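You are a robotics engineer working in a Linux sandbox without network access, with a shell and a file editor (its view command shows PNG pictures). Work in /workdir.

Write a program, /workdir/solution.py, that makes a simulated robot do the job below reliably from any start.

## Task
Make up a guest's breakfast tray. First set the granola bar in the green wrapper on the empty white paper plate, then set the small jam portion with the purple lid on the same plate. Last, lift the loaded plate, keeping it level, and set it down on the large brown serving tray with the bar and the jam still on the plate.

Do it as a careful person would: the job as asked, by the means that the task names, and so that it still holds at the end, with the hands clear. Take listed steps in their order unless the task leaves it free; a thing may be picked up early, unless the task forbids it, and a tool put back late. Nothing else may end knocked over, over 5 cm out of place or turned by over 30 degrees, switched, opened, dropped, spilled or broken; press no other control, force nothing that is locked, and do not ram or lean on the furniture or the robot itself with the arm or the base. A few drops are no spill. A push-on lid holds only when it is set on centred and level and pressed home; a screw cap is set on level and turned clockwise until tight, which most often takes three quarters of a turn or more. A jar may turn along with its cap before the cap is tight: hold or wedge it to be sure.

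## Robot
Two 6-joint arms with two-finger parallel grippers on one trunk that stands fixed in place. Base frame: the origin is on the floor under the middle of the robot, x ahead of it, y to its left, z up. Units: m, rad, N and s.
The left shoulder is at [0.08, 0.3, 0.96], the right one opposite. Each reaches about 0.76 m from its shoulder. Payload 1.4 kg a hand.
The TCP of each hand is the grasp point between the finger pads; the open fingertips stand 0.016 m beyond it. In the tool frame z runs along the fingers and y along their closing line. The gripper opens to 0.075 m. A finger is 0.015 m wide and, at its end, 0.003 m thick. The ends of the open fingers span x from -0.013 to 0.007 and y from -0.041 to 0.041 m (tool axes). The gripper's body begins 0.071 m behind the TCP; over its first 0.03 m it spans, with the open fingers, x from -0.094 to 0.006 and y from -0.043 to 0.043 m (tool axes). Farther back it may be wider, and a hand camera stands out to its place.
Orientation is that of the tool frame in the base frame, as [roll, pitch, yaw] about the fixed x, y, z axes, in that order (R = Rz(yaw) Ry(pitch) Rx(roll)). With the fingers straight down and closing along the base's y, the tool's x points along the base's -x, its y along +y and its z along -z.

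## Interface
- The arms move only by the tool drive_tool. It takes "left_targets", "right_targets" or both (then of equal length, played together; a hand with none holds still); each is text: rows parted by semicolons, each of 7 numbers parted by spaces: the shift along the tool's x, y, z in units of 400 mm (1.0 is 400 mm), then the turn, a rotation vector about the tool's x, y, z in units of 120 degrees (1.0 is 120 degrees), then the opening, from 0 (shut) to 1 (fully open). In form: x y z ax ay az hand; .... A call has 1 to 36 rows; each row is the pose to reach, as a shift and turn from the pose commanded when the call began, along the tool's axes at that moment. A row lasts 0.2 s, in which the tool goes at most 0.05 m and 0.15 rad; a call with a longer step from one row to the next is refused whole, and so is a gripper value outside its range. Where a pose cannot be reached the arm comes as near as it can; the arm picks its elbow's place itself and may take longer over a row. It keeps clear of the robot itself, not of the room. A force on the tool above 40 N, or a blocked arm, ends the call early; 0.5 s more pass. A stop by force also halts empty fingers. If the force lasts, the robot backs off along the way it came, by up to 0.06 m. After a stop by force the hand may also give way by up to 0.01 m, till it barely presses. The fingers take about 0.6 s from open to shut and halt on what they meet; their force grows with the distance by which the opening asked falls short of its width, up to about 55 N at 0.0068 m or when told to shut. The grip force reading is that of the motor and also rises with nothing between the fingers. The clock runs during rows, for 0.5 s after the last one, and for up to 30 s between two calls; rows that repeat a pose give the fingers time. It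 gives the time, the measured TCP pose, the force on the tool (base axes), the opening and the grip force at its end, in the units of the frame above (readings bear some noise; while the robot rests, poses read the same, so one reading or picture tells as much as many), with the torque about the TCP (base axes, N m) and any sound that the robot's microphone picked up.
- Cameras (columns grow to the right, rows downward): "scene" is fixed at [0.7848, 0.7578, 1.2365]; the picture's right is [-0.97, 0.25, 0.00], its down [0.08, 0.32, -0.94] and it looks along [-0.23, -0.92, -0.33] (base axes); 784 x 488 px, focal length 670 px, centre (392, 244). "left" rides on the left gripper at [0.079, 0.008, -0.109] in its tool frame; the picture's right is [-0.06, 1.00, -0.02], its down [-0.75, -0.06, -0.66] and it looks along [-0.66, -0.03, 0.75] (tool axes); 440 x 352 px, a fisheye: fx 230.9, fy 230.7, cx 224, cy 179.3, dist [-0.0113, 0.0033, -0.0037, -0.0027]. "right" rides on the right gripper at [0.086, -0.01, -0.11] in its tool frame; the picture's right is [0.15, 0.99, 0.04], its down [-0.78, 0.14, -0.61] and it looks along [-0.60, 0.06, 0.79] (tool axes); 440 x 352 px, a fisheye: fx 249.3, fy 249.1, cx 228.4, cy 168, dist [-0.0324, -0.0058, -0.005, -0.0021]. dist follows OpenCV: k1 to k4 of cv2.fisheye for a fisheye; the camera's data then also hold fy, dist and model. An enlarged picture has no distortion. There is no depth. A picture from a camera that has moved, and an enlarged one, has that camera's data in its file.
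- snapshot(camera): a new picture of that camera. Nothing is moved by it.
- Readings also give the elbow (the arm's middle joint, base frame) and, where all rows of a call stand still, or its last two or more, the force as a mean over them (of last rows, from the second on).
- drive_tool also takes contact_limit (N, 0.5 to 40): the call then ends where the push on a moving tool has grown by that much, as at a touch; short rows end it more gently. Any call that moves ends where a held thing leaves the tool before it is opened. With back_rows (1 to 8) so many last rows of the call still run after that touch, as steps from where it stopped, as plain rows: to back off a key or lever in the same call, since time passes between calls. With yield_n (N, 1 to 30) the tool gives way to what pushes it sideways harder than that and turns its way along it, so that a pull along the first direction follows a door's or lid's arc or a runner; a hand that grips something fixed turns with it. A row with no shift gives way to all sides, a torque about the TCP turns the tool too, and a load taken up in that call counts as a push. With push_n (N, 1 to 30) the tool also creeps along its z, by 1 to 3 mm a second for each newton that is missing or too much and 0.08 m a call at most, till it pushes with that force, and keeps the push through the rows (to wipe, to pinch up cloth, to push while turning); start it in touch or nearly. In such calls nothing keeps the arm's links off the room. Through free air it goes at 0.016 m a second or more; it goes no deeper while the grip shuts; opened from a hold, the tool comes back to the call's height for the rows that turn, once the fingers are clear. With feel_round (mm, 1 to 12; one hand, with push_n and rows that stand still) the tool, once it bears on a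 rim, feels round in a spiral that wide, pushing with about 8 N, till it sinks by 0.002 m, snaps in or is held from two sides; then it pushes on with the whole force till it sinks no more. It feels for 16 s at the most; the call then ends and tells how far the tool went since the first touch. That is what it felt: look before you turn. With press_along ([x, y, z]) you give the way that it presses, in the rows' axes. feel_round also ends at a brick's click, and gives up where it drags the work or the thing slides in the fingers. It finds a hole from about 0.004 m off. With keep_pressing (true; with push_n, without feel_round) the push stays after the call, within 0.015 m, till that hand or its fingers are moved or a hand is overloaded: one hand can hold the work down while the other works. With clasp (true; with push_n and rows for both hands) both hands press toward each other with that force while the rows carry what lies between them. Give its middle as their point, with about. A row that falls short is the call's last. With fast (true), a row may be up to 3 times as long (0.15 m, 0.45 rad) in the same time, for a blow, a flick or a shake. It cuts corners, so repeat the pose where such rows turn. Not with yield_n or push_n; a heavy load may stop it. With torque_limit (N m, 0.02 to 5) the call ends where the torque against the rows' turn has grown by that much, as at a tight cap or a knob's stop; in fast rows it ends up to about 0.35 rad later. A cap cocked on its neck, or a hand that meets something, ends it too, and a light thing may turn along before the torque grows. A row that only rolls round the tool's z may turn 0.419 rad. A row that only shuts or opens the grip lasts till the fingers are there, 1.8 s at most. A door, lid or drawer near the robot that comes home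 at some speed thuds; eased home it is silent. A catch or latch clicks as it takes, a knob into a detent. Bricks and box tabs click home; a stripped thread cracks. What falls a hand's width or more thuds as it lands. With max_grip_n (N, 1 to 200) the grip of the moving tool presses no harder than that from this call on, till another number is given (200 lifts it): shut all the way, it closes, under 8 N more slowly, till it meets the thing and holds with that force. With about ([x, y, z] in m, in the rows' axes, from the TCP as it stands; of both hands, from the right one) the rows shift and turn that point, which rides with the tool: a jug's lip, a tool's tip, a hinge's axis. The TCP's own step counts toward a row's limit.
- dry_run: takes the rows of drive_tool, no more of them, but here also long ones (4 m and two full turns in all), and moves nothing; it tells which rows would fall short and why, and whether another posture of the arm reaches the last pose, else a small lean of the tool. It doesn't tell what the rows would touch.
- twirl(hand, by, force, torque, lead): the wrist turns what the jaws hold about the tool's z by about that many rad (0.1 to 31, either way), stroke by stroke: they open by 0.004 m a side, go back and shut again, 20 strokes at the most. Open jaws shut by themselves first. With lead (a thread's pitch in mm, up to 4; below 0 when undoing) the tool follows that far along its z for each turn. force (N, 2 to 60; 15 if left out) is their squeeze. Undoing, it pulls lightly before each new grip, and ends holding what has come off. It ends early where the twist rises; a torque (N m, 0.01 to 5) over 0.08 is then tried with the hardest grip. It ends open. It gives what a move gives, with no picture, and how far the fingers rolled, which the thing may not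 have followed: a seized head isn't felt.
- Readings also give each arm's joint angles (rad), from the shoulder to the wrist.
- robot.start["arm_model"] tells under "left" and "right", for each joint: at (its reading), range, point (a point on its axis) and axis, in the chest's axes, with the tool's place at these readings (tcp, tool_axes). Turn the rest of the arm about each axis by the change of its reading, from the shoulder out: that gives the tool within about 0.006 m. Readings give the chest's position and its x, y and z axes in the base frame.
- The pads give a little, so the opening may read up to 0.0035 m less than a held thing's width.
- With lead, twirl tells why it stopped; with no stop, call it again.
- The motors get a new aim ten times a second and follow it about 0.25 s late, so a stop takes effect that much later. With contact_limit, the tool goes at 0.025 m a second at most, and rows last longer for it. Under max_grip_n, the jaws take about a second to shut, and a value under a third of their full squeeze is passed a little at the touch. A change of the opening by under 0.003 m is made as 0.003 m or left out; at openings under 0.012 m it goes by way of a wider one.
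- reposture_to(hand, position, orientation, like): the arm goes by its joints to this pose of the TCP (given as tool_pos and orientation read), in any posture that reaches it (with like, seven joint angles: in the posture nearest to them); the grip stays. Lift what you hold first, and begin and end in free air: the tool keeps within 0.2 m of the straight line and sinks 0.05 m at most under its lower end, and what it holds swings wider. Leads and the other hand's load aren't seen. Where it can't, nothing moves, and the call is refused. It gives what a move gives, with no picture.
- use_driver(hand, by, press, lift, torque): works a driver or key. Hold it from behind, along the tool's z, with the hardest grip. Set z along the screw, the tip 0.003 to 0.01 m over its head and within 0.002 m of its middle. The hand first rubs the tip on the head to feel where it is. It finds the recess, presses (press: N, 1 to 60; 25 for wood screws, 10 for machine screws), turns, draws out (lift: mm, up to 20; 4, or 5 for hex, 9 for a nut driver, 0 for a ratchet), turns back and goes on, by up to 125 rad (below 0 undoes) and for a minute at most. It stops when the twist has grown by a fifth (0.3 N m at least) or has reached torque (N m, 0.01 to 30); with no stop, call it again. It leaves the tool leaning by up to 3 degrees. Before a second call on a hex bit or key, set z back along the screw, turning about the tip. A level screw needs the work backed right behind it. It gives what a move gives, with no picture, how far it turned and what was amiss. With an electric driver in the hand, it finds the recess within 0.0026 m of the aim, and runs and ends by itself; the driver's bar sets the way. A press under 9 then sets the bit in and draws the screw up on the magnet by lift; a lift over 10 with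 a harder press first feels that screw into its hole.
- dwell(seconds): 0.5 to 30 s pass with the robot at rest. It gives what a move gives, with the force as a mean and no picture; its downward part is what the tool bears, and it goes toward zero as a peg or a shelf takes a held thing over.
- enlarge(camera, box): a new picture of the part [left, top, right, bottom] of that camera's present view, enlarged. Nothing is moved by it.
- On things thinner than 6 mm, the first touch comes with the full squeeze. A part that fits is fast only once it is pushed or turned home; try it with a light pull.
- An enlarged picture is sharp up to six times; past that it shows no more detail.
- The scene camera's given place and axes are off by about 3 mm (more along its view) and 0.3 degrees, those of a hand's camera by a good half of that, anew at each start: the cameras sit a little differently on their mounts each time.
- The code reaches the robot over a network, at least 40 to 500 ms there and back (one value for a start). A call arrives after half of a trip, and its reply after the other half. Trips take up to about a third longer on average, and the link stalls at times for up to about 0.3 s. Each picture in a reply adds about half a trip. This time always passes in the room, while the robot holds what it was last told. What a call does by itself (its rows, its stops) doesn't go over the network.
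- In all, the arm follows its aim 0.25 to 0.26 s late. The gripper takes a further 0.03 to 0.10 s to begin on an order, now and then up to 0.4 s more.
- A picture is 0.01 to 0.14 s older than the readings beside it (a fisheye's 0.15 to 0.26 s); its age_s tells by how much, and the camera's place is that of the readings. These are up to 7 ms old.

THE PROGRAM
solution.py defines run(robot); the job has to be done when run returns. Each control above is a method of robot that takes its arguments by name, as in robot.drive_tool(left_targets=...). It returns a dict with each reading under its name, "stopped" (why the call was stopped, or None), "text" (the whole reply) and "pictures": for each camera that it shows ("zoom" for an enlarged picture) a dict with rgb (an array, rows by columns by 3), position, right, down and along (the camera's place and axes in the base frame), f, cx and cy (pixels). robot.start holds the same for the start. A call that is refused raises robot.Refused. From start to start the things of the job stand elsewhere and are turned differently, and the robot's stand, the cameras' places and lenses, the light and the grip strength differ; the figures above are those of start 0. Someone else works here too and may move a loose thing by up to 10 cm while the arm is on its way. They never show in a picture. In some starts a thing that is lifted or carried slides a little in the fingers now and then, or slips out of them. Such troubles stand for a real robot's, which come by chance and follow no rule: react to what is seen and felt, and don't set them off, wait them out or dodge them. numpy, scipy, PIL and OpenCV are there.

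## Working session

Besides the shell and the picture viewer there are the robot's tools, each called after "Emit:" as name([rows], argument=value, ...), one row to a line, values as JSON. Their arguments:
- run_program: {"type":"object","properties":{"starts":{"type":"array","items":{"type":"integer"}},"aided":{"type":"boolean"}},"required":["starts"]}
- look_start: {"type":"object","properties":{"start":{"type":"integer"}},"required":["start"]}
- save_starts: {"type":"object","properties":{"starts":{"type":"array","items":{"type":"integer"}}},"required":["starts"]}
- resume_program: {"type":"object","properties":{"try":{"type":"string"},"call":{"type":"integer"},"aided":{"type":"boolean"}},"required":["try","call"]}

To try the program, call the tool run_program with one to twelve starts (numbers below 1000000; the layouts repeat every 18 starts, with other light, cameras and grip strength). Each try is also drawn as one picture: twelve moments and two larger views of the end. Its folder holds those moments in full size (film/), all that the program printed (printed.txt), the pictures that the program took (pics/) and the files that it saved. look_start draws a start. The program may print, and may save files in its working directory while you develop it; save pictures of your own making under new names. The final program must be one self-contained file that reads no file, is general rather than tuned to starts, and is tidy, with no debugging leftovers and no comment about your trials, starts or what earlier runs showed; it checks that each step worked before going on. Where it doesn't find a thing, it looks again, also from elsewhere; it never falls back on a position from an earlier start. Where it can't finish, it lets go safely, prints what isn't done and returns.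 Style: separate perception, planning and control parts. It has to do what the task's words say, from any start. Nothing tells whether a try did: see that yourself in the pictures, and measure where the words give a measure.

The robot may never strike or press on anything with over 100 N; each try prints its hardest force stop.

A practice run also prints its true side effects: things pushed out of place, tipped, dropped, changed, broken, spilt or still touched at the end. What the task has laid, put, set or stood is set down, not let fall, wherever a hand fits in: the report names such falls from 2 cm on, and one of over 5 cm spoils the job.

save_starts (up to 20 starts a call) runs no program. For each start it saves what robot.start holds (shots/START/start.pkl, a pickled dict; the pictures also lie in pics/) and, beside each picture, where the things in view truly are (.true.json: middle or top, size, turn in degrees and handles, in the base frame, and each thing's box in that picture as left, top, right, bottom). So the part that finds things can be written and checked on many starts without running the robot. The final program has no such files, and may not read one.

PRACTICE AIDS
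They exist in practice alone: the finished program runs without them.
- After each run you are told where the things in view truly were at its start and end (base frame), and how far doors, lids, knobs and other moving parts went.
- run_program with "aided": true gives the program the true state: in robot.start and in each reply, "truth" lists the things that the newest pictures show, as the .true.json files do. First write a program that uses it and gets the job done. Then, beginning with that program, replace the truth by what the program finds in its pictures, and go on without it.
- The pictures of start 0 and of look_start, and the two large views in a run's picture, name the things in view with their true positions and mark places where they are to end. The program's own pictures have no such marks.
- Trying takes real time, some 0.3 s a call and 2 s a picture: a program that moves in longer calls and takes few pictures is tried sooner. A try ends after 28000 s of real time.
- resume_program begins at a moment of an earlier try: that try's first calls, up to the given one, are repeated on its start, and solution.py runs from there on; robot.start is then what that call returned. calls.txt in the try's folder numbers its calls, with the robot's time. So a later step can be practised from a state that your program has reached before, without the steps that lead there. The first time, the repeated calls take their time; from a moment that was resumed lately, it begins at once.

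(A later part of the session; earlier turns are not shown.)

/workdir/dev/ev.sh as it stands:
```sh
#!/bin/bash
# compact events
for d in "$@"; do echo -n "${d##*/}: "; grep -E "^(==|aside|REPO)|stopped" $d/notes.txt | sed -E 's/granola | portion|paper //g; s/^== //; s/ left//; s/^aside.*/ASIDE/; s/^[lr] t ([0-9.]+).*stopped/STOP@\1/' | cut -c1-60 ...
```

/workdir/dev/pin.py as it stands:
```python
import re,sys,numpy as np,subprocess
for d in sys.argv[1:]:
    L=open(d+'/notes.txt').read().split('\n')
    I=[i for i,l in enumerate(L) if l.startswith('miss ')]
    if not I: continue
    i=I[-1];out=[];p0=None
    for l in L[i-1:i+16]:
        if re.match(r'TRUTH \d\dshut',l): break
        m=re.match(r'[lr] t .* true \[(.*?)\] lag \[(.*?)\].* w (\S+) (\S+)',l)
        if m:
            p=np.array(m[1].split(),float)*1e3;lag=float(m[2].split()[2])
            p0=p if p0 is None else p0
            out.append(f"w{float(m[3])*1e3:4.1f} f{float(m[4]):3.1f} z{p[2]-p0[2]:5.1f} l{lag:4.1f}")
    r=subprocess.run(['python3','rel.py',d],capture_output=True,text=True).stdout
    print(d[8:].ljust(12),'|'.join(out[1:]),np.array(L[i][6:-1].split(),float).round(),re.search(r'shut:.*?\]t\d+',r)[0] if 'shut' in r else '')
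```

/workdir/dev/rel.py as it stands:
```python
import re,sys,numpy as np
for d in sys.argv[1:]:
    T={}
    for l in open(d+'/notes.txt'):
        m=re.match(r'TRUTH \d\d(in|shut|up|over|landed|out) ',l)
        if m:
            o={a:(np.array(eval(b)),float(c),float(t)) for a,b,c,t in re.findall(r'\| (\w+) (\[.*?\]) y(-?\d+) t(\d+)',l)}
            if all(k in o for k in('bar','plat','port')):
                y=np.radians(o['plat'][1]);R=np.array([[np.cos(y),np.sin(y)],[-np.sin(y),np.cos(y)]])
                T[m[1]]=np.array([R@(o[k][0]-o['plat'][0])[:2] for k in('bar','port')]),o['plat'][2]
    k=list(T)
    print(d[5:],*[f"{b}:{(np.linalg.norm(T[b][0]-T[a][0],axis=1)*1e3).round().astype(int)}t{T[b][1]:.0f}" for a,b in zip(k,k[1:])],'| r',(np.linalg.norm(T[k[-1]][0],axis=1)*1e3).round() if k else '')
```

Emit:
run_program(starts=[75,52,108,38,40,41,42,43,44,46,48,50], aided=true)

```text
start 75: the program ran to its end; ended at 165 s after 113 calls; force stops 0; side effects: none; picture: runs/036_start75/film.png
truly, at the start (base frame, m): granola bar middle [0.631, 0.41, 0.877], turned 173.0 degrees; paper plate middle [0.595, 0.055, 0.878], turned 12.0 degrees; jam portion middle [0.621, 0.313, 0.877], turned -135.0 degrees; serving tray middle [0.638, -0.36, 0.878], turned 94.0 degrees; upper cutlery drawer middle [0.72, -0.456, 0.659], slid to 0.0 (shut 0.0, open 0.42)
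truly, at the end (base frame, m): granola bar middle [0.674, -0.352, 0.891], turned 100.0 degrees; paper plate middle [0.652, -0.357, 0.886], turned -43.0 degrees; jam portion middle [0.609, -0.35, 0.89], turned -135.0 degrees; serving tray middle [0.638, -0.36, 0.878], turned 94.0 degrees
truly, parts that move: upper cutlery drawer slides from 0 (shut) to 420 (open) mm: 0 at the start, 0 to 0 on the way, 0 at the end; crockery cupboard door turns from 0 (shut) to 100 (open) degrees: 16.4 at the start, 16.4 to 16.4 on the way, 16.4 at the end
Done: the plate stands on the tray with the granola bar and the jam on it.

start 52: the program ran to its end; ended at 176 s after 111 calls; force stops 0; side effects: none; picture: runs/036_start52/film.png
truly, at the start (base frame, m): granola bar middle [0.591, 0.404, 0.881], turned 103.0 degrees; paper plate middle [0.598, 0.04, 0.881], turned -6.0 degrees; jam portion middle [0.688, 0.201, 0.88], turned 95.0 degrees; serving tray middle [0.738, -0.285, 0.882], turned 96.0 degrees
truly, at the end (base frame, m): granola bar middle [0.722, -0.286, 0.894], turned 102.0 degrees; paper plate middle [0.74, -0.283, 0.889], turned -60.0 degrees; jam portion middle [0.782, -0.279, 0.893], turned -11.0 degrees; serving tray middle [0.738, -0.285, 0.882], turned 96.0 degrees; plastic cup middle [0.817, 0.425, 0.92], turned 66.0 degrees
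truly, parts that move: upper cutlery drawer slides from 0 (shut) to 420 (open) mm: 0 at the start, 0 to 0 on the way, 0 at the end
Done: the plate stands on the tray with the granola bar and the jam on it.

start 108: the program ran to its end; ended at 144 s after 116 calls; force stops 0; side effects: none; picture: runs/036_start108/film.png
truly, at the start (base frame, m): granola bar middle [0.638, 0.21, 0.872], turned -77.0 degrees; paper plate middle [0.537, 0.028, 0.873], turned -17.0 degrees; jam portion middle [0.503, 0.225, 0.871], turned -74.0 degrees; serving tray middle [0.705, -0.324, 0.873], turned -102.0 degrees; plastic cup middle [0.748, 0.445, 0.911], turned 29.0 degrees; upper cutlery drawer middle [0.679, -0.481, 0.654], slid to 0.0 (shut 0.0, open 0.42); crockery cupboard door middle [0.487, 0.238, 0.48], turned to 0.0 degrees (shut 0.0, open 100.0)
truly, at the end (base frame, m): granola bar middle [0.687, -0.345, 0.886], turned -55.0 degrees; paper plate middle [0.701, -0.323, 0.881], turned -39.0 degrees; jam portion middle [0.729, -0.311, 0.884], turned -178.0 degrees; serving tray middle [0.705, -0.324, 0.873], turned -102.0 degrees; plastic cup middle [0.748, 0.445, 0.911], turned 29.0 degrees
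truly, parts that move: upper cutlery drawer slides from 0 (shut) to 420 (open) mm: 0 at the start, 0 to 0 on the way, 0 at the end; crockery cupboard door turns from 0 (shut) to 100 (open) degrees: 0 at the start, 0 to 0 on the way, 0 at the end
Done: the plate stands on the tray with the granola bar and the jam on it.

start 38: the program ran to its end; ended at 208 s after 124 calls; force stops 0; side effects: none; picture: runs/036_start38/film.png
truly, at the start (base frame, m): granola bar middle [0.642, 0.194, 0.868], turned 125.0 degrees; paper plate middle [0.635, -0.051, 0.869], turned 11.0 degrees; jam portion middle [0.672, 0.099, 0.867], turned -32.0 degrees; serving tray middle [0.739, -0.441, 0.869], turned -92.0 degrees
truly, at the end (base frame, m): granola bar middle [0.758, -0.451, 0.882], turned 83.0 degrees; paper plate middle [0.729, -0.446, 0.877], turned -52.0 degrees; jam portion middle [0.708, -0.449, 0.881], turned -81.0 degrees; serving tray middle [0.739, -0.441, 0.869], turned -92.0 degrees
truly, parts that move: crockery cupboard door turns from 0 (shut) to 100 (open) degrees: 0 at the start, 0 to 0 on the way, 0 at the end; upper cutlery drawer slides from 0 (shut) to 420 (open) mm: 0 at the start, 0 to 0 on the way, 0 at the end
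Done: the plate stands on the tray with the granola bar and the jam on it.

start 40: the program ran to its end; ended at 227 s after 154 calls; force stops 0; side effects: none; picture: runs/036_start40/film.png
truly, at the start (base frame, m): granola bar middle [0.668, 0.303, 0.878], turned -13.0 degrees; paper plate middle [0.589, 0.036, 0.878], turned -13.0 degrees; jam portion middle [0.661, 0.185, 0.877], turned -47.0 degrees; serving tray middle [0.734, -0.331, 0.879], turned 79.0 degrees; upper cutlery drawer middle [0.713, -0.497, 0.66], slid to 0.0 (shut 0.0, open 0.42); crockery cupboard door middle [0.558, 0.23, 0.486], turned to 0.0 degrees (shut 0.0, open 100.0); plastic cup middle [0.834, 0.386, 0.913], turned 88.0 degrees
truly, at the end (base frame, m): granola bar middle [0.725, -0.303, 0.891], turned -13.0 degrees; paper plate middle [0.734, -0.289, 0.886], turned -9.0 degrees; jam portion middle [0.771, -0.306, 0.906], turned -37.0 degrees; serving tray middle [0.734, -0.331, 0.879], turned 79.0 degrees; plastic cup middle [0.834, 0.386, 0.913], turned 88.0 degrees
truly, parts that move: upper cutlery drawer slides from 0 (shut) to 420 (open) mm: 0 at the start, 0 to 0 on the way, 0 at the end; crockery cupboard door turns from 0 (shut) to 100 (open) degrees: 0 at the start, 0 to 0 on the way, 0 at the end
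Done: the plate stands on the tray with the granola bar and the jam on it.

start 41: the program ran to its end; ended at 225 s after 162 calls; force stops 0; side effects: none; picture: runs/036_start41/film.png
truly, at the start (base frame, m): granola bar middle [0.661, 0.325, 0.866], turned 39.0 degrees; paper plate middle [0.596, -0.014, 0.866], turned -13.0 degrees; jam portion middle [0.75, 0.144, 0.865], turned 117.0 degrees; serving tray middle [0.635, -0.419, 0.867], turned 12.0 degrees
truly, at the end (base frame, m): granola bar middle [0.641, -0.435, 0.879], turned 14.0 degrees; paper plate middle [0.638, -0.422, 0.874], turned 18.0 degrees; jam portion middle [0.662, -0.382, 0.879], turned 71.0 degrees; serving tray middle [0.637, -0.423, 0.867], turned 11.0 degrees; plastic cup middle [0.882, 0.336, 0.902], turned 52.0 degrees
truly, parts that move: crockery cupboard door turns from 0 (shut) to 100 (open) degrees: 16.6 at the start, 16.6 to 16.6 on the way, 16.6 at the end; upper cutlery drawer slides from 0 (shut) to 420 (open) mm: 0 at the start, 0 to 0 on the way, 0 at the end
Done: the plate stands on the tray with the granola bar and the jam on it.

start 42: the program ran to its end; ended at 158 s after 115 calls; force stops 0; side effects: none; picture: runs/036_start42/film.png
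truly, at the start (base frame, m): granola bar middle [0.543, 0.289, 0.869], turned 173.0 degrees; paper plate middle [0.553, 0.086, 0.87], turned -5.0 degrees; jam portion middle [0.664, 0.33, 0.868], turned -116.0 degrees; serving tray middle [0.68, -0.353, 0.87], turned 14.0 degrees; upper cutlery drawer middle [0.713, -0.412, 0.651], slid to 0.0 (shut 0.0, open 0.42)
truly, at the end (base frame, m): granola bar middle [0.709, -0.333, 0.883], turned 131.0 degrees; paper plate middle [0.683, -0.35, 0.878], turned -28.0 degrees; jam portion middle [0.67, -0.377, 0.882], turned -129.0 degrees; serving tray middle [0.68, -0.353, 0.87], turned 14.0 degrees
truly, parts that move: upper cutlery drawer slides from 0 (shut) to 420 (open) mm: 0 at the start, 0 to 0 on the way, 0 at the end; crockery cupboard door turns from 0 (shut) to 100 (open) degrees: 0 at the start, 0 to 0 on the way, 0 at the end
Done: the plate stands on the tray with the granola bar and the jam on it.

start 43: the program ran to its end; ended at 154 s after 109 calls; force stops 0; side effects: none; picture: runs/036_start43/film.png
truly, at the start (base frame, m): granola bar middle [0.59, 0.297, 0.867], turned 114.0 degrees; paper plate middle [0.625, 0.01, 0.868], turned 100.0 degrees; jam portion middle [0.633, 0.18, 0.866], turned -114.0 degrees; serving tray middle [0.73, -0.358, 0.868], turned 90.0 degrees; upper cutlery drawer middle [0.72, -0.507, 0.649], slid to 0.0 (shut 0.0, open 0.42)
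truly, at the end (base frame, m): granola bar middle [0.719, -0.369, 0.881], turned 93.0 degrees; paper plate middle [0.736, -0.358, 0.876], turned 50.0 degrees; jam portion middle [0.787, -0.393, 0.88], turned 148.0 degrees; serving tray middle [0.73, -0.358, 0.868], turned 90.0 degrees; plastic cup middle [0.819, 0.412, 0.904], turned 28.0 degrees
truly, parts that move: upper cutlery drawer slides from 0 (shut) to 420 (open) mm: 0 at the start, 0 to 0 on the way, 0 at the end; crockery cupboard door turns from 0 (shut) to 100 (open) degrees: 14.7 at the start, 14.7 to 14.7 on the way, 14.7 at the end
Done: the plate stands on the tray with the granola bar and the jam on it.

start 44: the program ran to its end; ended at 197 s after 126 calls; force stops 0; side effects: none; picture: runs/036_start44/film.png
truly, at the start (base frame, m): granola bar middle [0.515, 0.358, 0.875], turned -109.0 degrees; paper plate middle [0.578, 0.138, 0.876], turned -171.0 degrees; jam portion middle [0.585, 0.383, 0.875], turned -1.0 degrees; serving tray middle [0.727, -0.167, 0.876], turned -174.0 degrees; upper cutlery drawer middle [0.67, -0.387, 0.658], slid to 0.0837 (shut 0.0, open 0.42); plastic fork middle [0.709, -0.239, 0.627], turned -83.0 degrees; plastic fork middle [0.735, -0.237, 0.627], turned -83.0 degrees; plastic fork tray middle [0.735, -0.236, 0.633], turned -84.0 degrees; plastic fork middle [0.727, -0.399, 0.627], turned -83.0 degrees; plastic fork middle [0.693, -0.081, 0.627], turned -83.0 degrees; plastic fork middle [0.762, -0.233, 0.627], turned -83.0 degrees
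truly, at the end (base frame, m): granola bar middle [0.717, -0.183, 0.889], turned 136.0 degrees; paper plate middle [0.731, -0.164, 0.884], turned 174.0 degrees; jam portion middle [0.758, -0.14, 0.888], turned -148.0 degrees; serving tray middle [0.727, -0.167, 0.876], turned -174.0 degrees; plastic cup middle [0.794, 0.512, 0.911], turned 37.0 degrees
truly, parts that move: upper cutlery drawer slides from 0 (shut) to 420 (open) mm: 83.7 at the start, 83.7 to 83.7 on the way, 83.7 at the end; crockery cupboard door turns from 0 (shut) to 100 (open) degrees: 0 at the start, 0 to 0 on the way, 0 at the end
Done: the plate stands on the tray with the granola bar and the jam on it.

start 46: the program ran to its end; ended at 163 s after 114 calls; force stops 0; side effects: none; picture: runs/036_start46/film.png
truly, at the start (base frame, m): granola bar middle [0.523, 0.32, 0.869], turned 95.0 degrees; paper plate middle [0.532, 0.009, 0.87], turned 1.0 degrees; jam portion middle [0.524, 0.189, 0.868], turned -114.0 degrees; serving tray middle [0.692, -0.327, 0.87], turned 78.0 degrees; upper cutlery drawer middle [0.671, -0.501, 0.652], slid to 0.0 (shut 0.0, open 0.42)
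truly, at the end (base frame, m): granola bar middle [0.673, -0.34, 0.883], turned 78.0 degrees; paper plate middle [0.694, -0.34, 0.878], turned -69.0 degrees; jam portion middle [0.728, -0.351, 0.882], turned 147.0 degrees; serving tray middle [0.692, -0.327, 0.87], turned 78.0 degrees; plastic cup middle [0.762, 0.443, 0.906], turned 40.0 degrees
truly, parts that move: upper cutlery drawer slides from 0 (shut) to 420 (open) mm: 0 at the start, 0 to 0 on the way, 0 at the end; crockery cupboard door turns from 0 (shut) to 100 (open) degrees: 0 at the start, 0 to 0 on the way, 0 at the end
Done: the plate stands on the tray with the granola bar and the jam on it.

start 48: the program ran to its end; ended at 163 s after 104 calls; force stops 0; side effects: none; picture: runs/036_start48/film.png
truly, at the start (base frame, m): granola bar middle [0.62, 0.213, 0.88], turned 31.0 degrees; paper plate middle [0.54, -0.074, 0.881], turned -19.0 degrees; jam portion middle [0.598, 0.079, 0.879], turned -147.0 degrees; serving tray middle [0.578, -0.497, 0.881], turned -92.0 degrees; upper cutlery drawer middle [0.601, -0.593, 0.662], slid to 0.0 (shut 0.0, open 0.42); crockery cupboard door middle [0.523, 0.146, 0.488], turned to 0.0 degrees (shut 0.0, open 100.0)
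truly, at the end (base frame, m): granola bar middle [0.619, -0.498, 0.894], turned -103.0 degrees; paper plate middle [0.593, -0.492, 0.889], turned -81.0 degrees; jam portion middle [0.563, -0.483, 0.892], turned -175.0 degrees; serving tray middle [0.578, -0.497, 0.881], turned -92.0 degrees; plastic cup middle [0.859, 0.333, 0.915], turned 71.0 degrees; upper cutlery drawer middle [0.601, -0.593, 0.662], slid to 0.0 (shut 0.0, open 0.42)
truly, parts that move: upper cutlery drawer slides from 0 (shut) to 420 (open) mm: 0 at the start, 0 to 0 on the way, 0 at the end; crockery cupboard door turns from 0 (shut) to 100 (open) degrees: 0 at the start, 0 to 0 on the way, 0 at the end
Done: the plate stands on the tray with the granola bar and the jam on it.

start 50: the program ran to its end; ended at 170 s after 133 calls; force stops 0; side effects: none; picture: runs/036_start50/film.png
truly, at the start (base frame, m): granola bar middle [0.6, 0.286, 0.876], turned -178.0 degrees; paper plate middle [0.583, -0.004, 0.876], turned -106.0 degrees; jam portion middle [0.568, 0.206, 0.874], turned -121.0 degrees; serving tray middle [0.725, -0.353, 0.877], turned -104.0 degrees; upper cutlery drawer middle [0.671, -0.489, 0.658], slid to 0.0 (shut 0.0, open 0.42); crockery cupboard door middle [0.545, 0.243, 0.483], turned to 0.0 degrees (shut 0.0, open 100.0)
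truly, at the end (base frame, m): granola bar middle [0.74, -0.328, 0.889], turned 134.0 degrees; paper plate middle [0.723, -0.352, 0.884], turned -125.0 degrees; jam portion middle [0.688, -0.359, 0.888], turned -125.0 degrees; serving tray middle [0.725, -0.353, 0.877], turned -104.0 degrees; plastic cup middle [0.833, 0.486, 0.915], turned 37.0 degrees
truly, parts that move: upper cutlery drawer slides from 0 (shut) to 420 (open) mm: 0 at the start, 0 to 0 on the way, 0 at the end; crockery cupboard door turns from 0 (shut) to 100 (open) degrees: 0 at the start, 0 to 0 on the way, 0 at the end
Done: the plate stands on the tray with the granola bar and the jam on it.
```

```bash
cd /workdir/dev && R=$(ls -d ../runs/036_*); python3 rel.py $R; ./ev.sh $R; python3 pin.py $R | cut -c1-150
```

```text
ns/036_start108 shut:[ 1 15]t3 up:[1 1]t3 over:[1 1]t2 landed:[0 0]t4 out:[1 1]t0 | r [26. 30.]
ns/036_start38 shut:[8 2]t2 up:[1 1]t3 over:[1 1]t5 landed:[1 1]t4 out:[0 0]t0 | r [29. 21.]
ns/036_start40 shut:[4 7]t1 up:[0 1]t4 over:[ 6 11]t9 landed:[0 4]t11 out:[0 1]t0 | r [17. 41.]
ns/036_start41 shut:[ 3 13]t1 up:[0 0]t2 landed:[2 2]t2 out:[1 1]t0 over:[2 1]t5 | r [15. 46.]
ns/036_start42 shut:[1 3]t2 up:[1 1]t3 over:[1 1]t3 landed:[1 0]t2 out:[1 1]t0 | r [31. 30.]
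ns/036_start43 shut:[0 2]t1 up:[0 1]t1 over:[ 7 49]t8 landed:[1 1]t1 out:[0 1]t0 | r [20. 62.]
ns/036_start44 shut:[0 2]t1 up:[0 1]t1 over:[1 0]t7 landed:[1 1]t3 out:[0 0]t0 | r [24. 36.]
ns/036_start46 shut:[3 4]t1 up:[0 1]t1 over:[0 1]t2 landed:[1 1]t0 out:[1 1]t0 | r [21. 36.]
ns/036_start48 shut:[5 0]t2 up:[1 1]t3 over:[1 1]t2 landed:[0 0]t1 out:[1 1]t0 | r [27. 31.]
ns/036_start50 shut:[1 2]t1 up:[1 1]t2 over:[1 1]t1 landed:[1 1]t2 out:[0 1]t0 | r [29. 36.]
ns/036_start52 shut:[6 8]t3 up:[1 0]t3 over:[1 1]t2 landed:[1 1]t3 out:[1 2]t0 | r [18. 42.]
ns/036_start75 shut:[3 2]t2 up:[0 1]t1 over:[2 0]t3 landed:[1 0]t4 out:[0 1]t0 | r [23. 44.]
036_start108: bar;put bar;jam;put jam;plate right;put plate;
036_start38: bar;put bar;jam;put jam;plate right;put plate;
036_start40: bar;put bar;STOP@39.3 in row 7 (left hand): the held thing the tool; the;bar;STOP@64.3 in row 5 (left hand): the held thing the tool; the;bar;put bar;jam;put jam;plate right;put plate;
036_start41: bar;put bar;jam;ASIDE;jam;put jam;plate right;put plate;STOP@152.9 in row 16 (right hand): the held thing the tool; ;plate right;put plate;
036_start42: bar;put bar;jam;put jam;plate right;put plate;
036_start43: bar;put bar;jam;put jam;plate right;put plate;
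036_start44: bar;put bar;jam;put jam;plate right;put plate;
036_start46: bar;put bar;jam;put jam;plate right;put plate;
036_start48: bar;put bar;jam;put jam;plate right;put plate;
036_start50: bar;STOP@35.1 in row 5 (left hand): the held thing the tool; the;bar;put bar;jam;put jam;plate right;put plate;
036_start52: bar;put bar;jam;put jam;plate right;put plate;
036_start75: bar;put bar;jam;put jam;plate right;put plate;
036_start108 w18.9 f0.0 z -4.0 l 2.6|w12.0 f0.0 z -5.3 l 2.4|w 7.8 f0.0 z -6.9 l 1.1|w 3.2 f1.2 z -6.4 l 1.0|w 2.3 f8.3 z -5.6 l 1.8 [0. 2. 1.] shut:[
036_start38  w19.1 f0.0 z -4.0 l 3.5|w11.9 f0.5 z -4.5 l 3.6|w 8.3 f0.0 z -6.8 l 1.7|w 3.3 f2.1 z -5.3 l 2.1|w 2.6 f9.2 z -5.2 l 2.2 [2. 0. 0.] shut:[
036_start40  w19.4 f0.1 z -0.5 l-5.4|w12.4 f0.0 z -2.2 l-6.1|w 6.3 f0.6 z -2.3 l-6.3|w 3.8 f1.2 z -2.0 l-6.1|w 2.7 f8.3 z -2.0 l-6.1 [-0. -1. -3.] shu
036_start41  w19.0 f0.0 z -0.5 l-0.2|w12.2 f0.0 z -2.8 l-1.2|w 6.8 f0.1 z -2.7 l-1.2|w 3.0 f0.7 z -3.3 l-1.9|w 2.3 f9.7 z -3.2 l-1.8 [-1. -1. -2.] shu
036_start42  w18.6 f0.1 z -2.2 l 4.6|w11.5 f0.0 z -5.2 l 3.4|w 7.2 f0.0 z -6.7 l 1.8|w 4.3 f0.0 z -6.9 l 0.7|w 2.1 f8.9 z -5.6 l 2.0 [1. 1. 0.] shut:[
036_start43  w19.4 f0.1 z -5.5 l 2.2|w12.4 f0.1 z -6.0 l 1.2|w 8.7 f0.0 z -5.8 l 0.6|w 3.7 f0.1 z -5.9 l-0.3|w 2.7 f9.9 z -5.4 l 0.2 [ 0.  3. -0.] shu
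036_start44  w19.6 f0.0 z -5.5 l 4.2|w11.1 f0.0 z -5.8 l 4.3|w 6.3 f0.2 z -6.3 l 4.0|w 3.6 f0.1 z -7.8 l 2.4|w 2.1 f8.9 z -7.6 l 2.6 [0. 2. 1.] shut:[
036_start46  w19.1 f0.1 z -4.4 l 2.0|w10.7 f0.2 z -5.2 l 1.7|w 7.0 f0.3 z -5.2 l 1.6|w 4.1 f0.6 z -5.9 l 0.8|w 2.0 f8.3 z -6.7 l 0.0 [2. 2. 0.] shut:[
036_start48  w19.4 f0.1 z -1.8 l 1.2|w11.1 f0.0 z -2.4 l 1.5|w 6.2 f0.8 z -2.7 l 1.9|w 3.5 f1.5 z -3.5 l 1.5|w 2.4 f8.6 z -3.4 l 1.6 [ 0. -2. -2.] shu
036_start50  w19.2 f0.1 z -4.7 l-2.7|w12.0 f0.2 z -3.9 l-2.5|w 6.4 f0.1 z -4.6 l-3.3|w 3.9 f0.1 z -4.7 l-3.8|w 3.1 f9.2 z -4.7 l-3.8 [ 1. -1. -1.] shu
036_start52  w19.5 f0.1 z -1.1 l 3.7|w12.5 f0.2 z -2.7 l 2.8|w 9.0 f0.1 z -3.2 l 2.0|w 3.5 f1.1 z -2.4 l 2.3|w 2.0 f8.6 z -1.9 l 2.8 [-1.  0. -3.] shu
036_start75  w19.1 f0.2 z -3.7 l 3.5|w10.0 f0.1 z -4.4 l 3.4|w 7.2 f0.1 z -4.4 l 3.5|w 3.4 f0.8 z -4.7 l 3.4|w 2.5 f8.7 z -4.5 l 3.6 [ 2.  1. -0.] shu
```

```bash
cd /workdir/dev; ls; wc -l src/*.py; ls ../runs | tail -15
```

```text
build.sh
cam.py
cams.py
chk.py
e1.py
e2.py
e3.py
e4.py
ed.py
ev.sh
explib.py
kin.py
lib.py
m1.png
m2.png
mk.sh
mont.py
nt.sh
o1.txt
o2.txt
p1.py
p2.py
pin.py
pin2.py
reach.py
rel.py
sm.sh
src
src_v1
t1.pkl
t1.py
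t10.py
t11.py
t12.py
t13.pkl
t13.py
t14.py
t15.py
t2.py
t3.py
t4.py
t5.py
t6.py
t7.py
t8.py
t9.py
tab.py
tilt.py
x1.py
x2.py
x3.py
x4.py
x4_base.py
x5.py
x6.py
x7.py
x7_base.py
  144 src/a_geometry.py
  255 src/b_perception.py
  308 src/c_world.py
  283 src/d_planning.py
  131 src/e_control.py
  324 src/f_task.py
   65 src/y_debug.py
 1510 total
033_start38
034_start38
035_start38
036_start108
036_start38
036_start40
036_start41
036_start42
036_start43
036_start44
036_start46
036_start48
036_start50
036_start52
036_start75
```

```bash
cd /workdir/dev; cat src/f_task.py
```

```text
# ======================================================================================
# The job
# ======================================================================================

ATTEMPTS = 16           # at handling a thing, in the whole job
LOOKS = 7               # on one approach
PINCHED_RIM = 0.0012    # the least opening that the fingers read with the plate between them
PINCH_SINK = 0.005
PLATE_LIFT = 0.028


class Unfinished(Exception):
    """A step of the job cannot be done."""


class Job:
    def __init__(self, robot):
        self.robot = robot
        self.world = world = World(robot.start["chest position"][2])
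        self.arms = [Arm(robot, side, world) for side in ("left", "right")]
        self.scene = Eye("scene", [0.3 * DEG, 0.3 * DEG, 0.04])
        self.steps = [(world.bar, world.plate), (world.jam, world.plate), (world.plate, world.tray)]
        self.steps_done = 0
        self.last_arm = self.tray_in_scene = None

    def carry_out(self):
        """Work on the first step that is not seen to hold, till all of them are."""
        self.survey()
        attempts = 0
        while self.steps_done < len(self.steps):
            thing, dish = self.steps[self.steps_done]
            arm = self.locate(thing, dish)
            built_upon = any(self.world.lies_on(*step) for step in self.steps[self.steps_done + 1:])
            if self.world.lies_on(thing, dish, wholly=not built_upon):
                self.steps_done += 1
                continue
            attempts += 1
            if attempts > ATTEMPTS:
                raise Unfinished(f"the {thing.name} does not get onto the {dish.name}")
            trace("==", thing.name, arm.side)  #DBG
            if thing is self.world.plate:
                self.serve(arm)
            else:
                self.load(arm, thing)
            self.steps_done, self.last_arm = 0, arm
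            for arm in self.arms:
                arm.seen.clear()

    def give_up(self):
        """Set down whatever is held, and take the hands away."""
        for arm in self.arms:
            with suppress(self.robot.Refused):
                if arm.holds(PINCHED_RIM):
                    arm.touch_down(arm.pose.shifted(-0.015 * UP))
                    self.draw_out(arm)
                self.stand_back(arm)

    # ---- looking ----

    def look_from_scene(self, wanted, ignored=()):
        view = View(self.robot.snapshot(camera="scene")["pictures"]["scene"])
        return self.world.read(view, self.scene, np.array([*WORK_MIDDLE, self.world.counter]), wanted, ignored)

    def survey(self):
        """A first look from the scene camera. The size of the dishes in it tells how high the counter is."""
        world = self.world
        for thing in self.look_from_scene([world.plate, world.tray]):
            thing.state[Z] -= self.scene.error[2]
        world.counter -= self.scene.error[2]
        self.scene.error[2] = 0

    def watch_tray(self, follow):
        """Note where the scene camera sees the tray; if asked, follow a move made since that note."""
        world, tray = self.world, self.world.tray
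        believed = tray.state.copy()
        now = tray.state if self.look_from_scene([tray], [world.plate, *world.food]) else None
        if not follow:
            self.tray_in_scene = now
        elif now is not None and self.tray_in_scene is not None:
            moved = now - self.tray_in_scene
            trace("tray moved", moved)  #DBG
            if span(moved) > 0.03:
                believed[[X, Y, YAW]] += moved[[X, Y, YAW]]
                self.tray_in_scene = now
        tray.state = believed

    def hand_view(self, arm, grasp=None):
        """A picture from a hand's camera, with the gripper and what it holds marked as being in the way."""
        view = View(self.robot.snapshot(camera=arm.side)["pictures"][arm.side])
        for part in (*finger_points(FINGER, arm.width), PALM):
            view.hide(arm.reading(part))
        if grasp:
            view.hide((arm.reading @ grasp.held)(grasp.corners * [1.1, 1, 1]))
        return view

    def look(self, arm, wanted, ignored=(), grasp=None):
        """Update the world from a hand's camera. Gives the things seen."""
        arm.eye.age(np.abs(arm.joints - arm.joints_at_last_look).max())
        arm.joints_at_last_look = arm.joints
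        return self.world.read(self.hand_view(arm, grasp), arm.eye, arm.reading.p, wanted, ignored)

    def stand_back(self, arm, yaw=0.0):
        """Take an empty hand up to its lookout."""
        lookout = arm.plan.lookout(yaw)
        if arm.pose.distance(lookout) > 0.04:
            arm.rise(self.world.counter + 0.1)
            arm.travel(lookout, RIM_OPENING)

    def find(self, arm, things):
        """Look out for things with one hand, from several places if need be. Tells whether all were seen."""
        for swing in np.array([0, 20, -20, 45, -45]) * DEG:
            missing = things - arm.seen
            if not missing:
                break
            for other in set(self.arms) - {arm}:
                self.stand_back(other)
            places = [thing.place for thing in missing if thing.state is not None] or [np.array([*WORK_MIDDLE, 0])]
            self.stand_back(arm, np.clip(arm.plan.outward(np.mean(places, axis=0)) + swing, -55 * DEG, 55 * DEG))
            beneath = {dish for thing, dish in self.steps if self.world.lies_on(thing, dish)}
            arm.seen |= self.look(arm, missing | beneath)
        return things <= arm.seen

    def locate(self, thing, dish):
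        """Find a thing and the dish that it is to go on. Gives the arm to take it there."""
        pair = {thing, dish}

        def stretch(arm):
            return max((span(t.place - arm.kinematics.base) for t in pair if t.state is not None), default=0)

        checking = self.world.lies_on(thing, dish)
        for arm in sorted(self.arms, key=lambda arm: 0 if checking and arm is self.last_arm else stretch(arm)):
            if self.find(arm, pair):
                nearest = min(self.arms, key=stretch)
                return nearest if not self.world.lies_on(thing, dish) and self.find(nearest, pair) else arm
        unseen = [t.name for t in (thing, dish) if not all(t in arm.seen for arm in self.arms)]
        raise Unfinished("cannot find the " + " or the ".join(unseen))

    # ---- the food ----

    def load(self, arm, food):
        """Set a piece of food on the plate; or, where it lies too far off or askew for that, make it lie handier."""
        grasp = self.close_in(arm, food)
        if grasp is None:
            return
        if grasp.opening == 0:
            self.draw_nearer(arm, food, grasp)
        elif self.pick_up(arm, grasp):
            trace("== put", food.name)  #DBG
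            will_do = grasp.firm or self.world.lies_on(food, self.world.plate)
            goal = self.carry_to_plate(arm, food, grasp) if will_do else None
            self.set_down(arm, food, grasp, goal or arm.plan.set_aside(food, grasp))

    def close_in(self, arm, food):
        """Bring the fingers just over a piece of food, under the hand's camera. Gives the grasp, or None."""
        grasp, distance, doubted = arm.plan.approach(food), 1, None
        for _ in range(LOOKS):
            if grasp is None or distance > 2:
                break
            aim = grasp.pose
            stand_off = aim.shifted((0.02 + 0.04 * distance) * UP - 0.045 * distance * aim.R[:, 2] * [1, 1, 0])
            arm.rise(stand_off.p[2] - 0.01)
            arm.move(stand_off, opening=grasp.opening)
            if food not in self.look(arm, [food]):
                distance += 1
                continue
            grasp = arm.plan.approach(food, grasp)
            if grasp is None or span(grasp.pose.p - aim.p) > 0.02 or grasp.pose.distance(aim) > 0.06:
                continue
            hover = grasp.pose.shifted(0.024 * UP)
            arm.move(hover, STEADY, grasp.opening)
            arm.settle(hover, 0.004)
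            seen_twice = doubted is not None and span(food.place - doubted) < 0.01
            if seen_twice or Reader(self.hand_view(arm), arm.eye, arm.reading.p, self.world.counter).still_there(food):
                return grasp
            doubted = food.place.copy()
        return None

    def draw_nearer(self, arm, food, grasp):
        """Slide a piece of food along with the fingertips hooked over it."""
        way = arm.plan.drag(food, grasp)
        arm.touch_down(grasp.pose, press=0.006)
        closeup(self.robot, arm.pose.p, "press")  #DBG
        arm.drive(arm.command.shifted(way), GENTLE)
        arm.drive(arm.command.shifted(0.03 * UP - 0.012 * unit(way)), GENTLE)
        closeup(self.robot, arm.pose.p, "drawn")  #DBG

    def pick_up(self, arm, grasp):
        """Feel down to what the food lies on, grip it lightly and lift it. Tells whether it is held."""
        higher = arm.touch_down(grasp.pose)
        if higher > 0.011:
            return False
        closeup(self.robot, arm.pose.p, "down")  #DBG
        arm.eye.error[2] -= higher
        arm.grip(0, FOOD_GRIP)
        width = grasp.size[1]
        if abs(arm.width - width) < 0.012 and arm.lift(arm.plan.short_of(grasp.pose, grasp, 0)) and arm.holds(width / 2):
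            closeup(self.robot, arm.pose.p, "held")  #DBG
            return True
        arm.grip(grasp.opening)
        return False

    def carry_to_plate(self, arm, food, grasp):
        """Carry held food low to the plate and look where that is now. Gives the pose to set it down, or None."""
        goal = arm.plan.set_down(food, grasp)
        for _ in range(3):
            aim = goal
            if aim is None or not arm.lift(arm.plan.short_of(aim, grasp, 0.045), STEADY):
                break
            self.look(arm, [self.world.plate], [food], grasp)
            goal = arm.plan.set_down(food, grasp, aim)
            if goal and span(goal.p - aim.p) < 0.03:
                break
        return goal

    def set_down(self, arm, food, grasp, goal):
        """Lower held food till it touches, and let go. Does nothing if it has slipped out on the way."""
        if arm.holds(grasp.size[1] / 2) and arm.move(arm.plan.short_of(goal, grasp, 0), STEADY):
            arm.move(goal.shifted(0.02 * UP), GENTLE)
            arm.settle(goal.shifted(0.02 * UP), 0.004)
        if arm.holds(grasp.size[1] / 2):
            arm.touch_down(goal)
            closeup(self.robot, arm.pose.p, "set")  #DBG
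            arm.grip(arm.width + RELEASE)
        food.state[:2] = (arm.pose @ grasp.held).p[:2]

    # ---- the plate ----

    def serve(self, arm):
        """Take the loaded plate by its rim and set it on the tray."""
        self.watch_tray(follow=False)
        grip = self.face_plate(arm)
        if grip:
            self.pinch_rim(arm, *grip)
            if arm.holds(PINCHED_RIM):
                trace("== put plate")  #DBG
                self.put_plate(arm, arm.pose.inverse() @ self.world.plate.pose)
            self.draw_out(arm)

    def face_plate(self, arm):
        """Bring the open fingers down before the plate's rim. Gives the pose for the grip and the way in, or None."""
        world = self.world
        grip, close, doubted = arm.plan.rim_grip(), False, False
        for _ in range(LOOKS):
            if grip is None:
                break
            aim, inward = grip
            stand_off = aim.shifted(0.02 * UP - 0.04 * inward if close else 0.08 * UP - 0.06 * inward)
            arm.rise(stand_off.p[2])
            arm.move(stand_off, STEADY if close else BRISK, RIM_OPENING)
            if world.plate in self.look(arm, [world.plate], ignored=world.food):
                grip = arm.plan.rim_grip(aim.R)
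                steady = grip is not None and span(grip[0].p - aim.p) < 0.015
                if steady and close:
                    return grip
                close, doubted = steady, doubted and steady
            elif not close:
                break
            elif doubted:       # it has just been seen again from higher up, and had not moved
                return grip
            else:
                close, doubted = False, True
        return None

    def pinch_rim(self, arm, pose, inward):
        """Slide the fingers over the rim and shut them by small steps.

        The hand sinks as they shut, but so that the lower finger meets the rim first: the upper one would tip the plate.
        """
        arm.move(pose.shifted(0.002 * UP - 0.028 * inward), GENTLE)
        arm.settle(pose.shifted(0.001 * UP - 0.026 * inward), 0.002)
        arm.drive(arm.command.shifted(pose.p - arm.pose.p - 0.003 * UP), GENTLE)
        trace("miss", (arm.pose.p - pose.p) * 1e3)  #DBG
        closeup(self.robot, arm.pose.p + 0.04 * inward, "in")  #DBG
        for opening in (0.018, 0.011, 0.007, 0.0035):
            too_high = arm.pose.p[2] - (pose.p[2] - PINCH_SINK)
            arm.drive(arm.command.shifted(-0.6 * too_high * UP), GENTLE, opening, max_grip_n=PLATE_GRIP)
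        arm.grip(0, PLATE_GRIP)
        closeup(self.robot, arm.pose.p + 0.04 * inward, "shut")  #DBG

    def put_plate(self, arm, held):
        """Lift the pinched plate, carry it level and low to the tray, and set it down there.

        `held` is its pose in tool axes.
        """
        source, aim = arm.pose, None
        arm.lift(source.dipped(-LOADED_DROOP, source.p).shifted(PLATE_LIFT * UP))
        closeup(self.robot, arm.pose.p, "up")  #DBG
        for _ in range(LOOKS):
            if not arm.holds(PINCHED_RIM):
                break
            held = self.world.read_held_plate(self.hand_view(arm), arm.reading, held)
            trace("held", held.p, held.R[:, 2])  #DBG
            self.watch_tray(follow=True)
            goal = arm.plan.landing(held, aim) or source
            if aim and span(goal.p - aim.p) < 0.02:
                closeup(self.robot, (arm.pose @ held).p, "over", 0.25)  #DBG
                arm.move(goal.shifted(0.016 * UP), GENTLE)
                break
            aim = goal
            arm.move(aim.shifted(PLATE_LIFT * UP), STEADY)
        if arm.holds(PINCHED_RIM):
            arm.touch_down(goal)
        self.world.carry_plate(arm.pose(held.p))
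        closeup(self.robot, arm.pose.p, "landed")  #DBG

    def draw_out(self, arm):
        """Open the fingers, raise the wrist over any rim behind them, and draw them back."""
        tip, along = arm.command(0.016 * UP), arm.command.R[:, 2]
        arm.grip(arm.width + 0.0185)
        arm.drive(arm.command.dipped(10 * DEG, tip).shifted(0.004 * UP), GENTLE)
        arm.drive(arm.command.shifted(-0.04 * along), GENTLE)
        closeup(self.robot, arm.pose.p, "out")  #DBG


def run(robot):
    job = Job(robot)
    try:
        job.carry_out()
        print("Done: the plate stands on the tray with the granola bar and the jam on it.")
    except (Unfinished, robot.Refused) as trouble:
        job.give_up()
        print(f"Stopped: {trouble}.")
        for thing, dish in job.steps[job.steps_done:]:
            print(f"Not done: the {thing.name} on the {dish.name}.")
```

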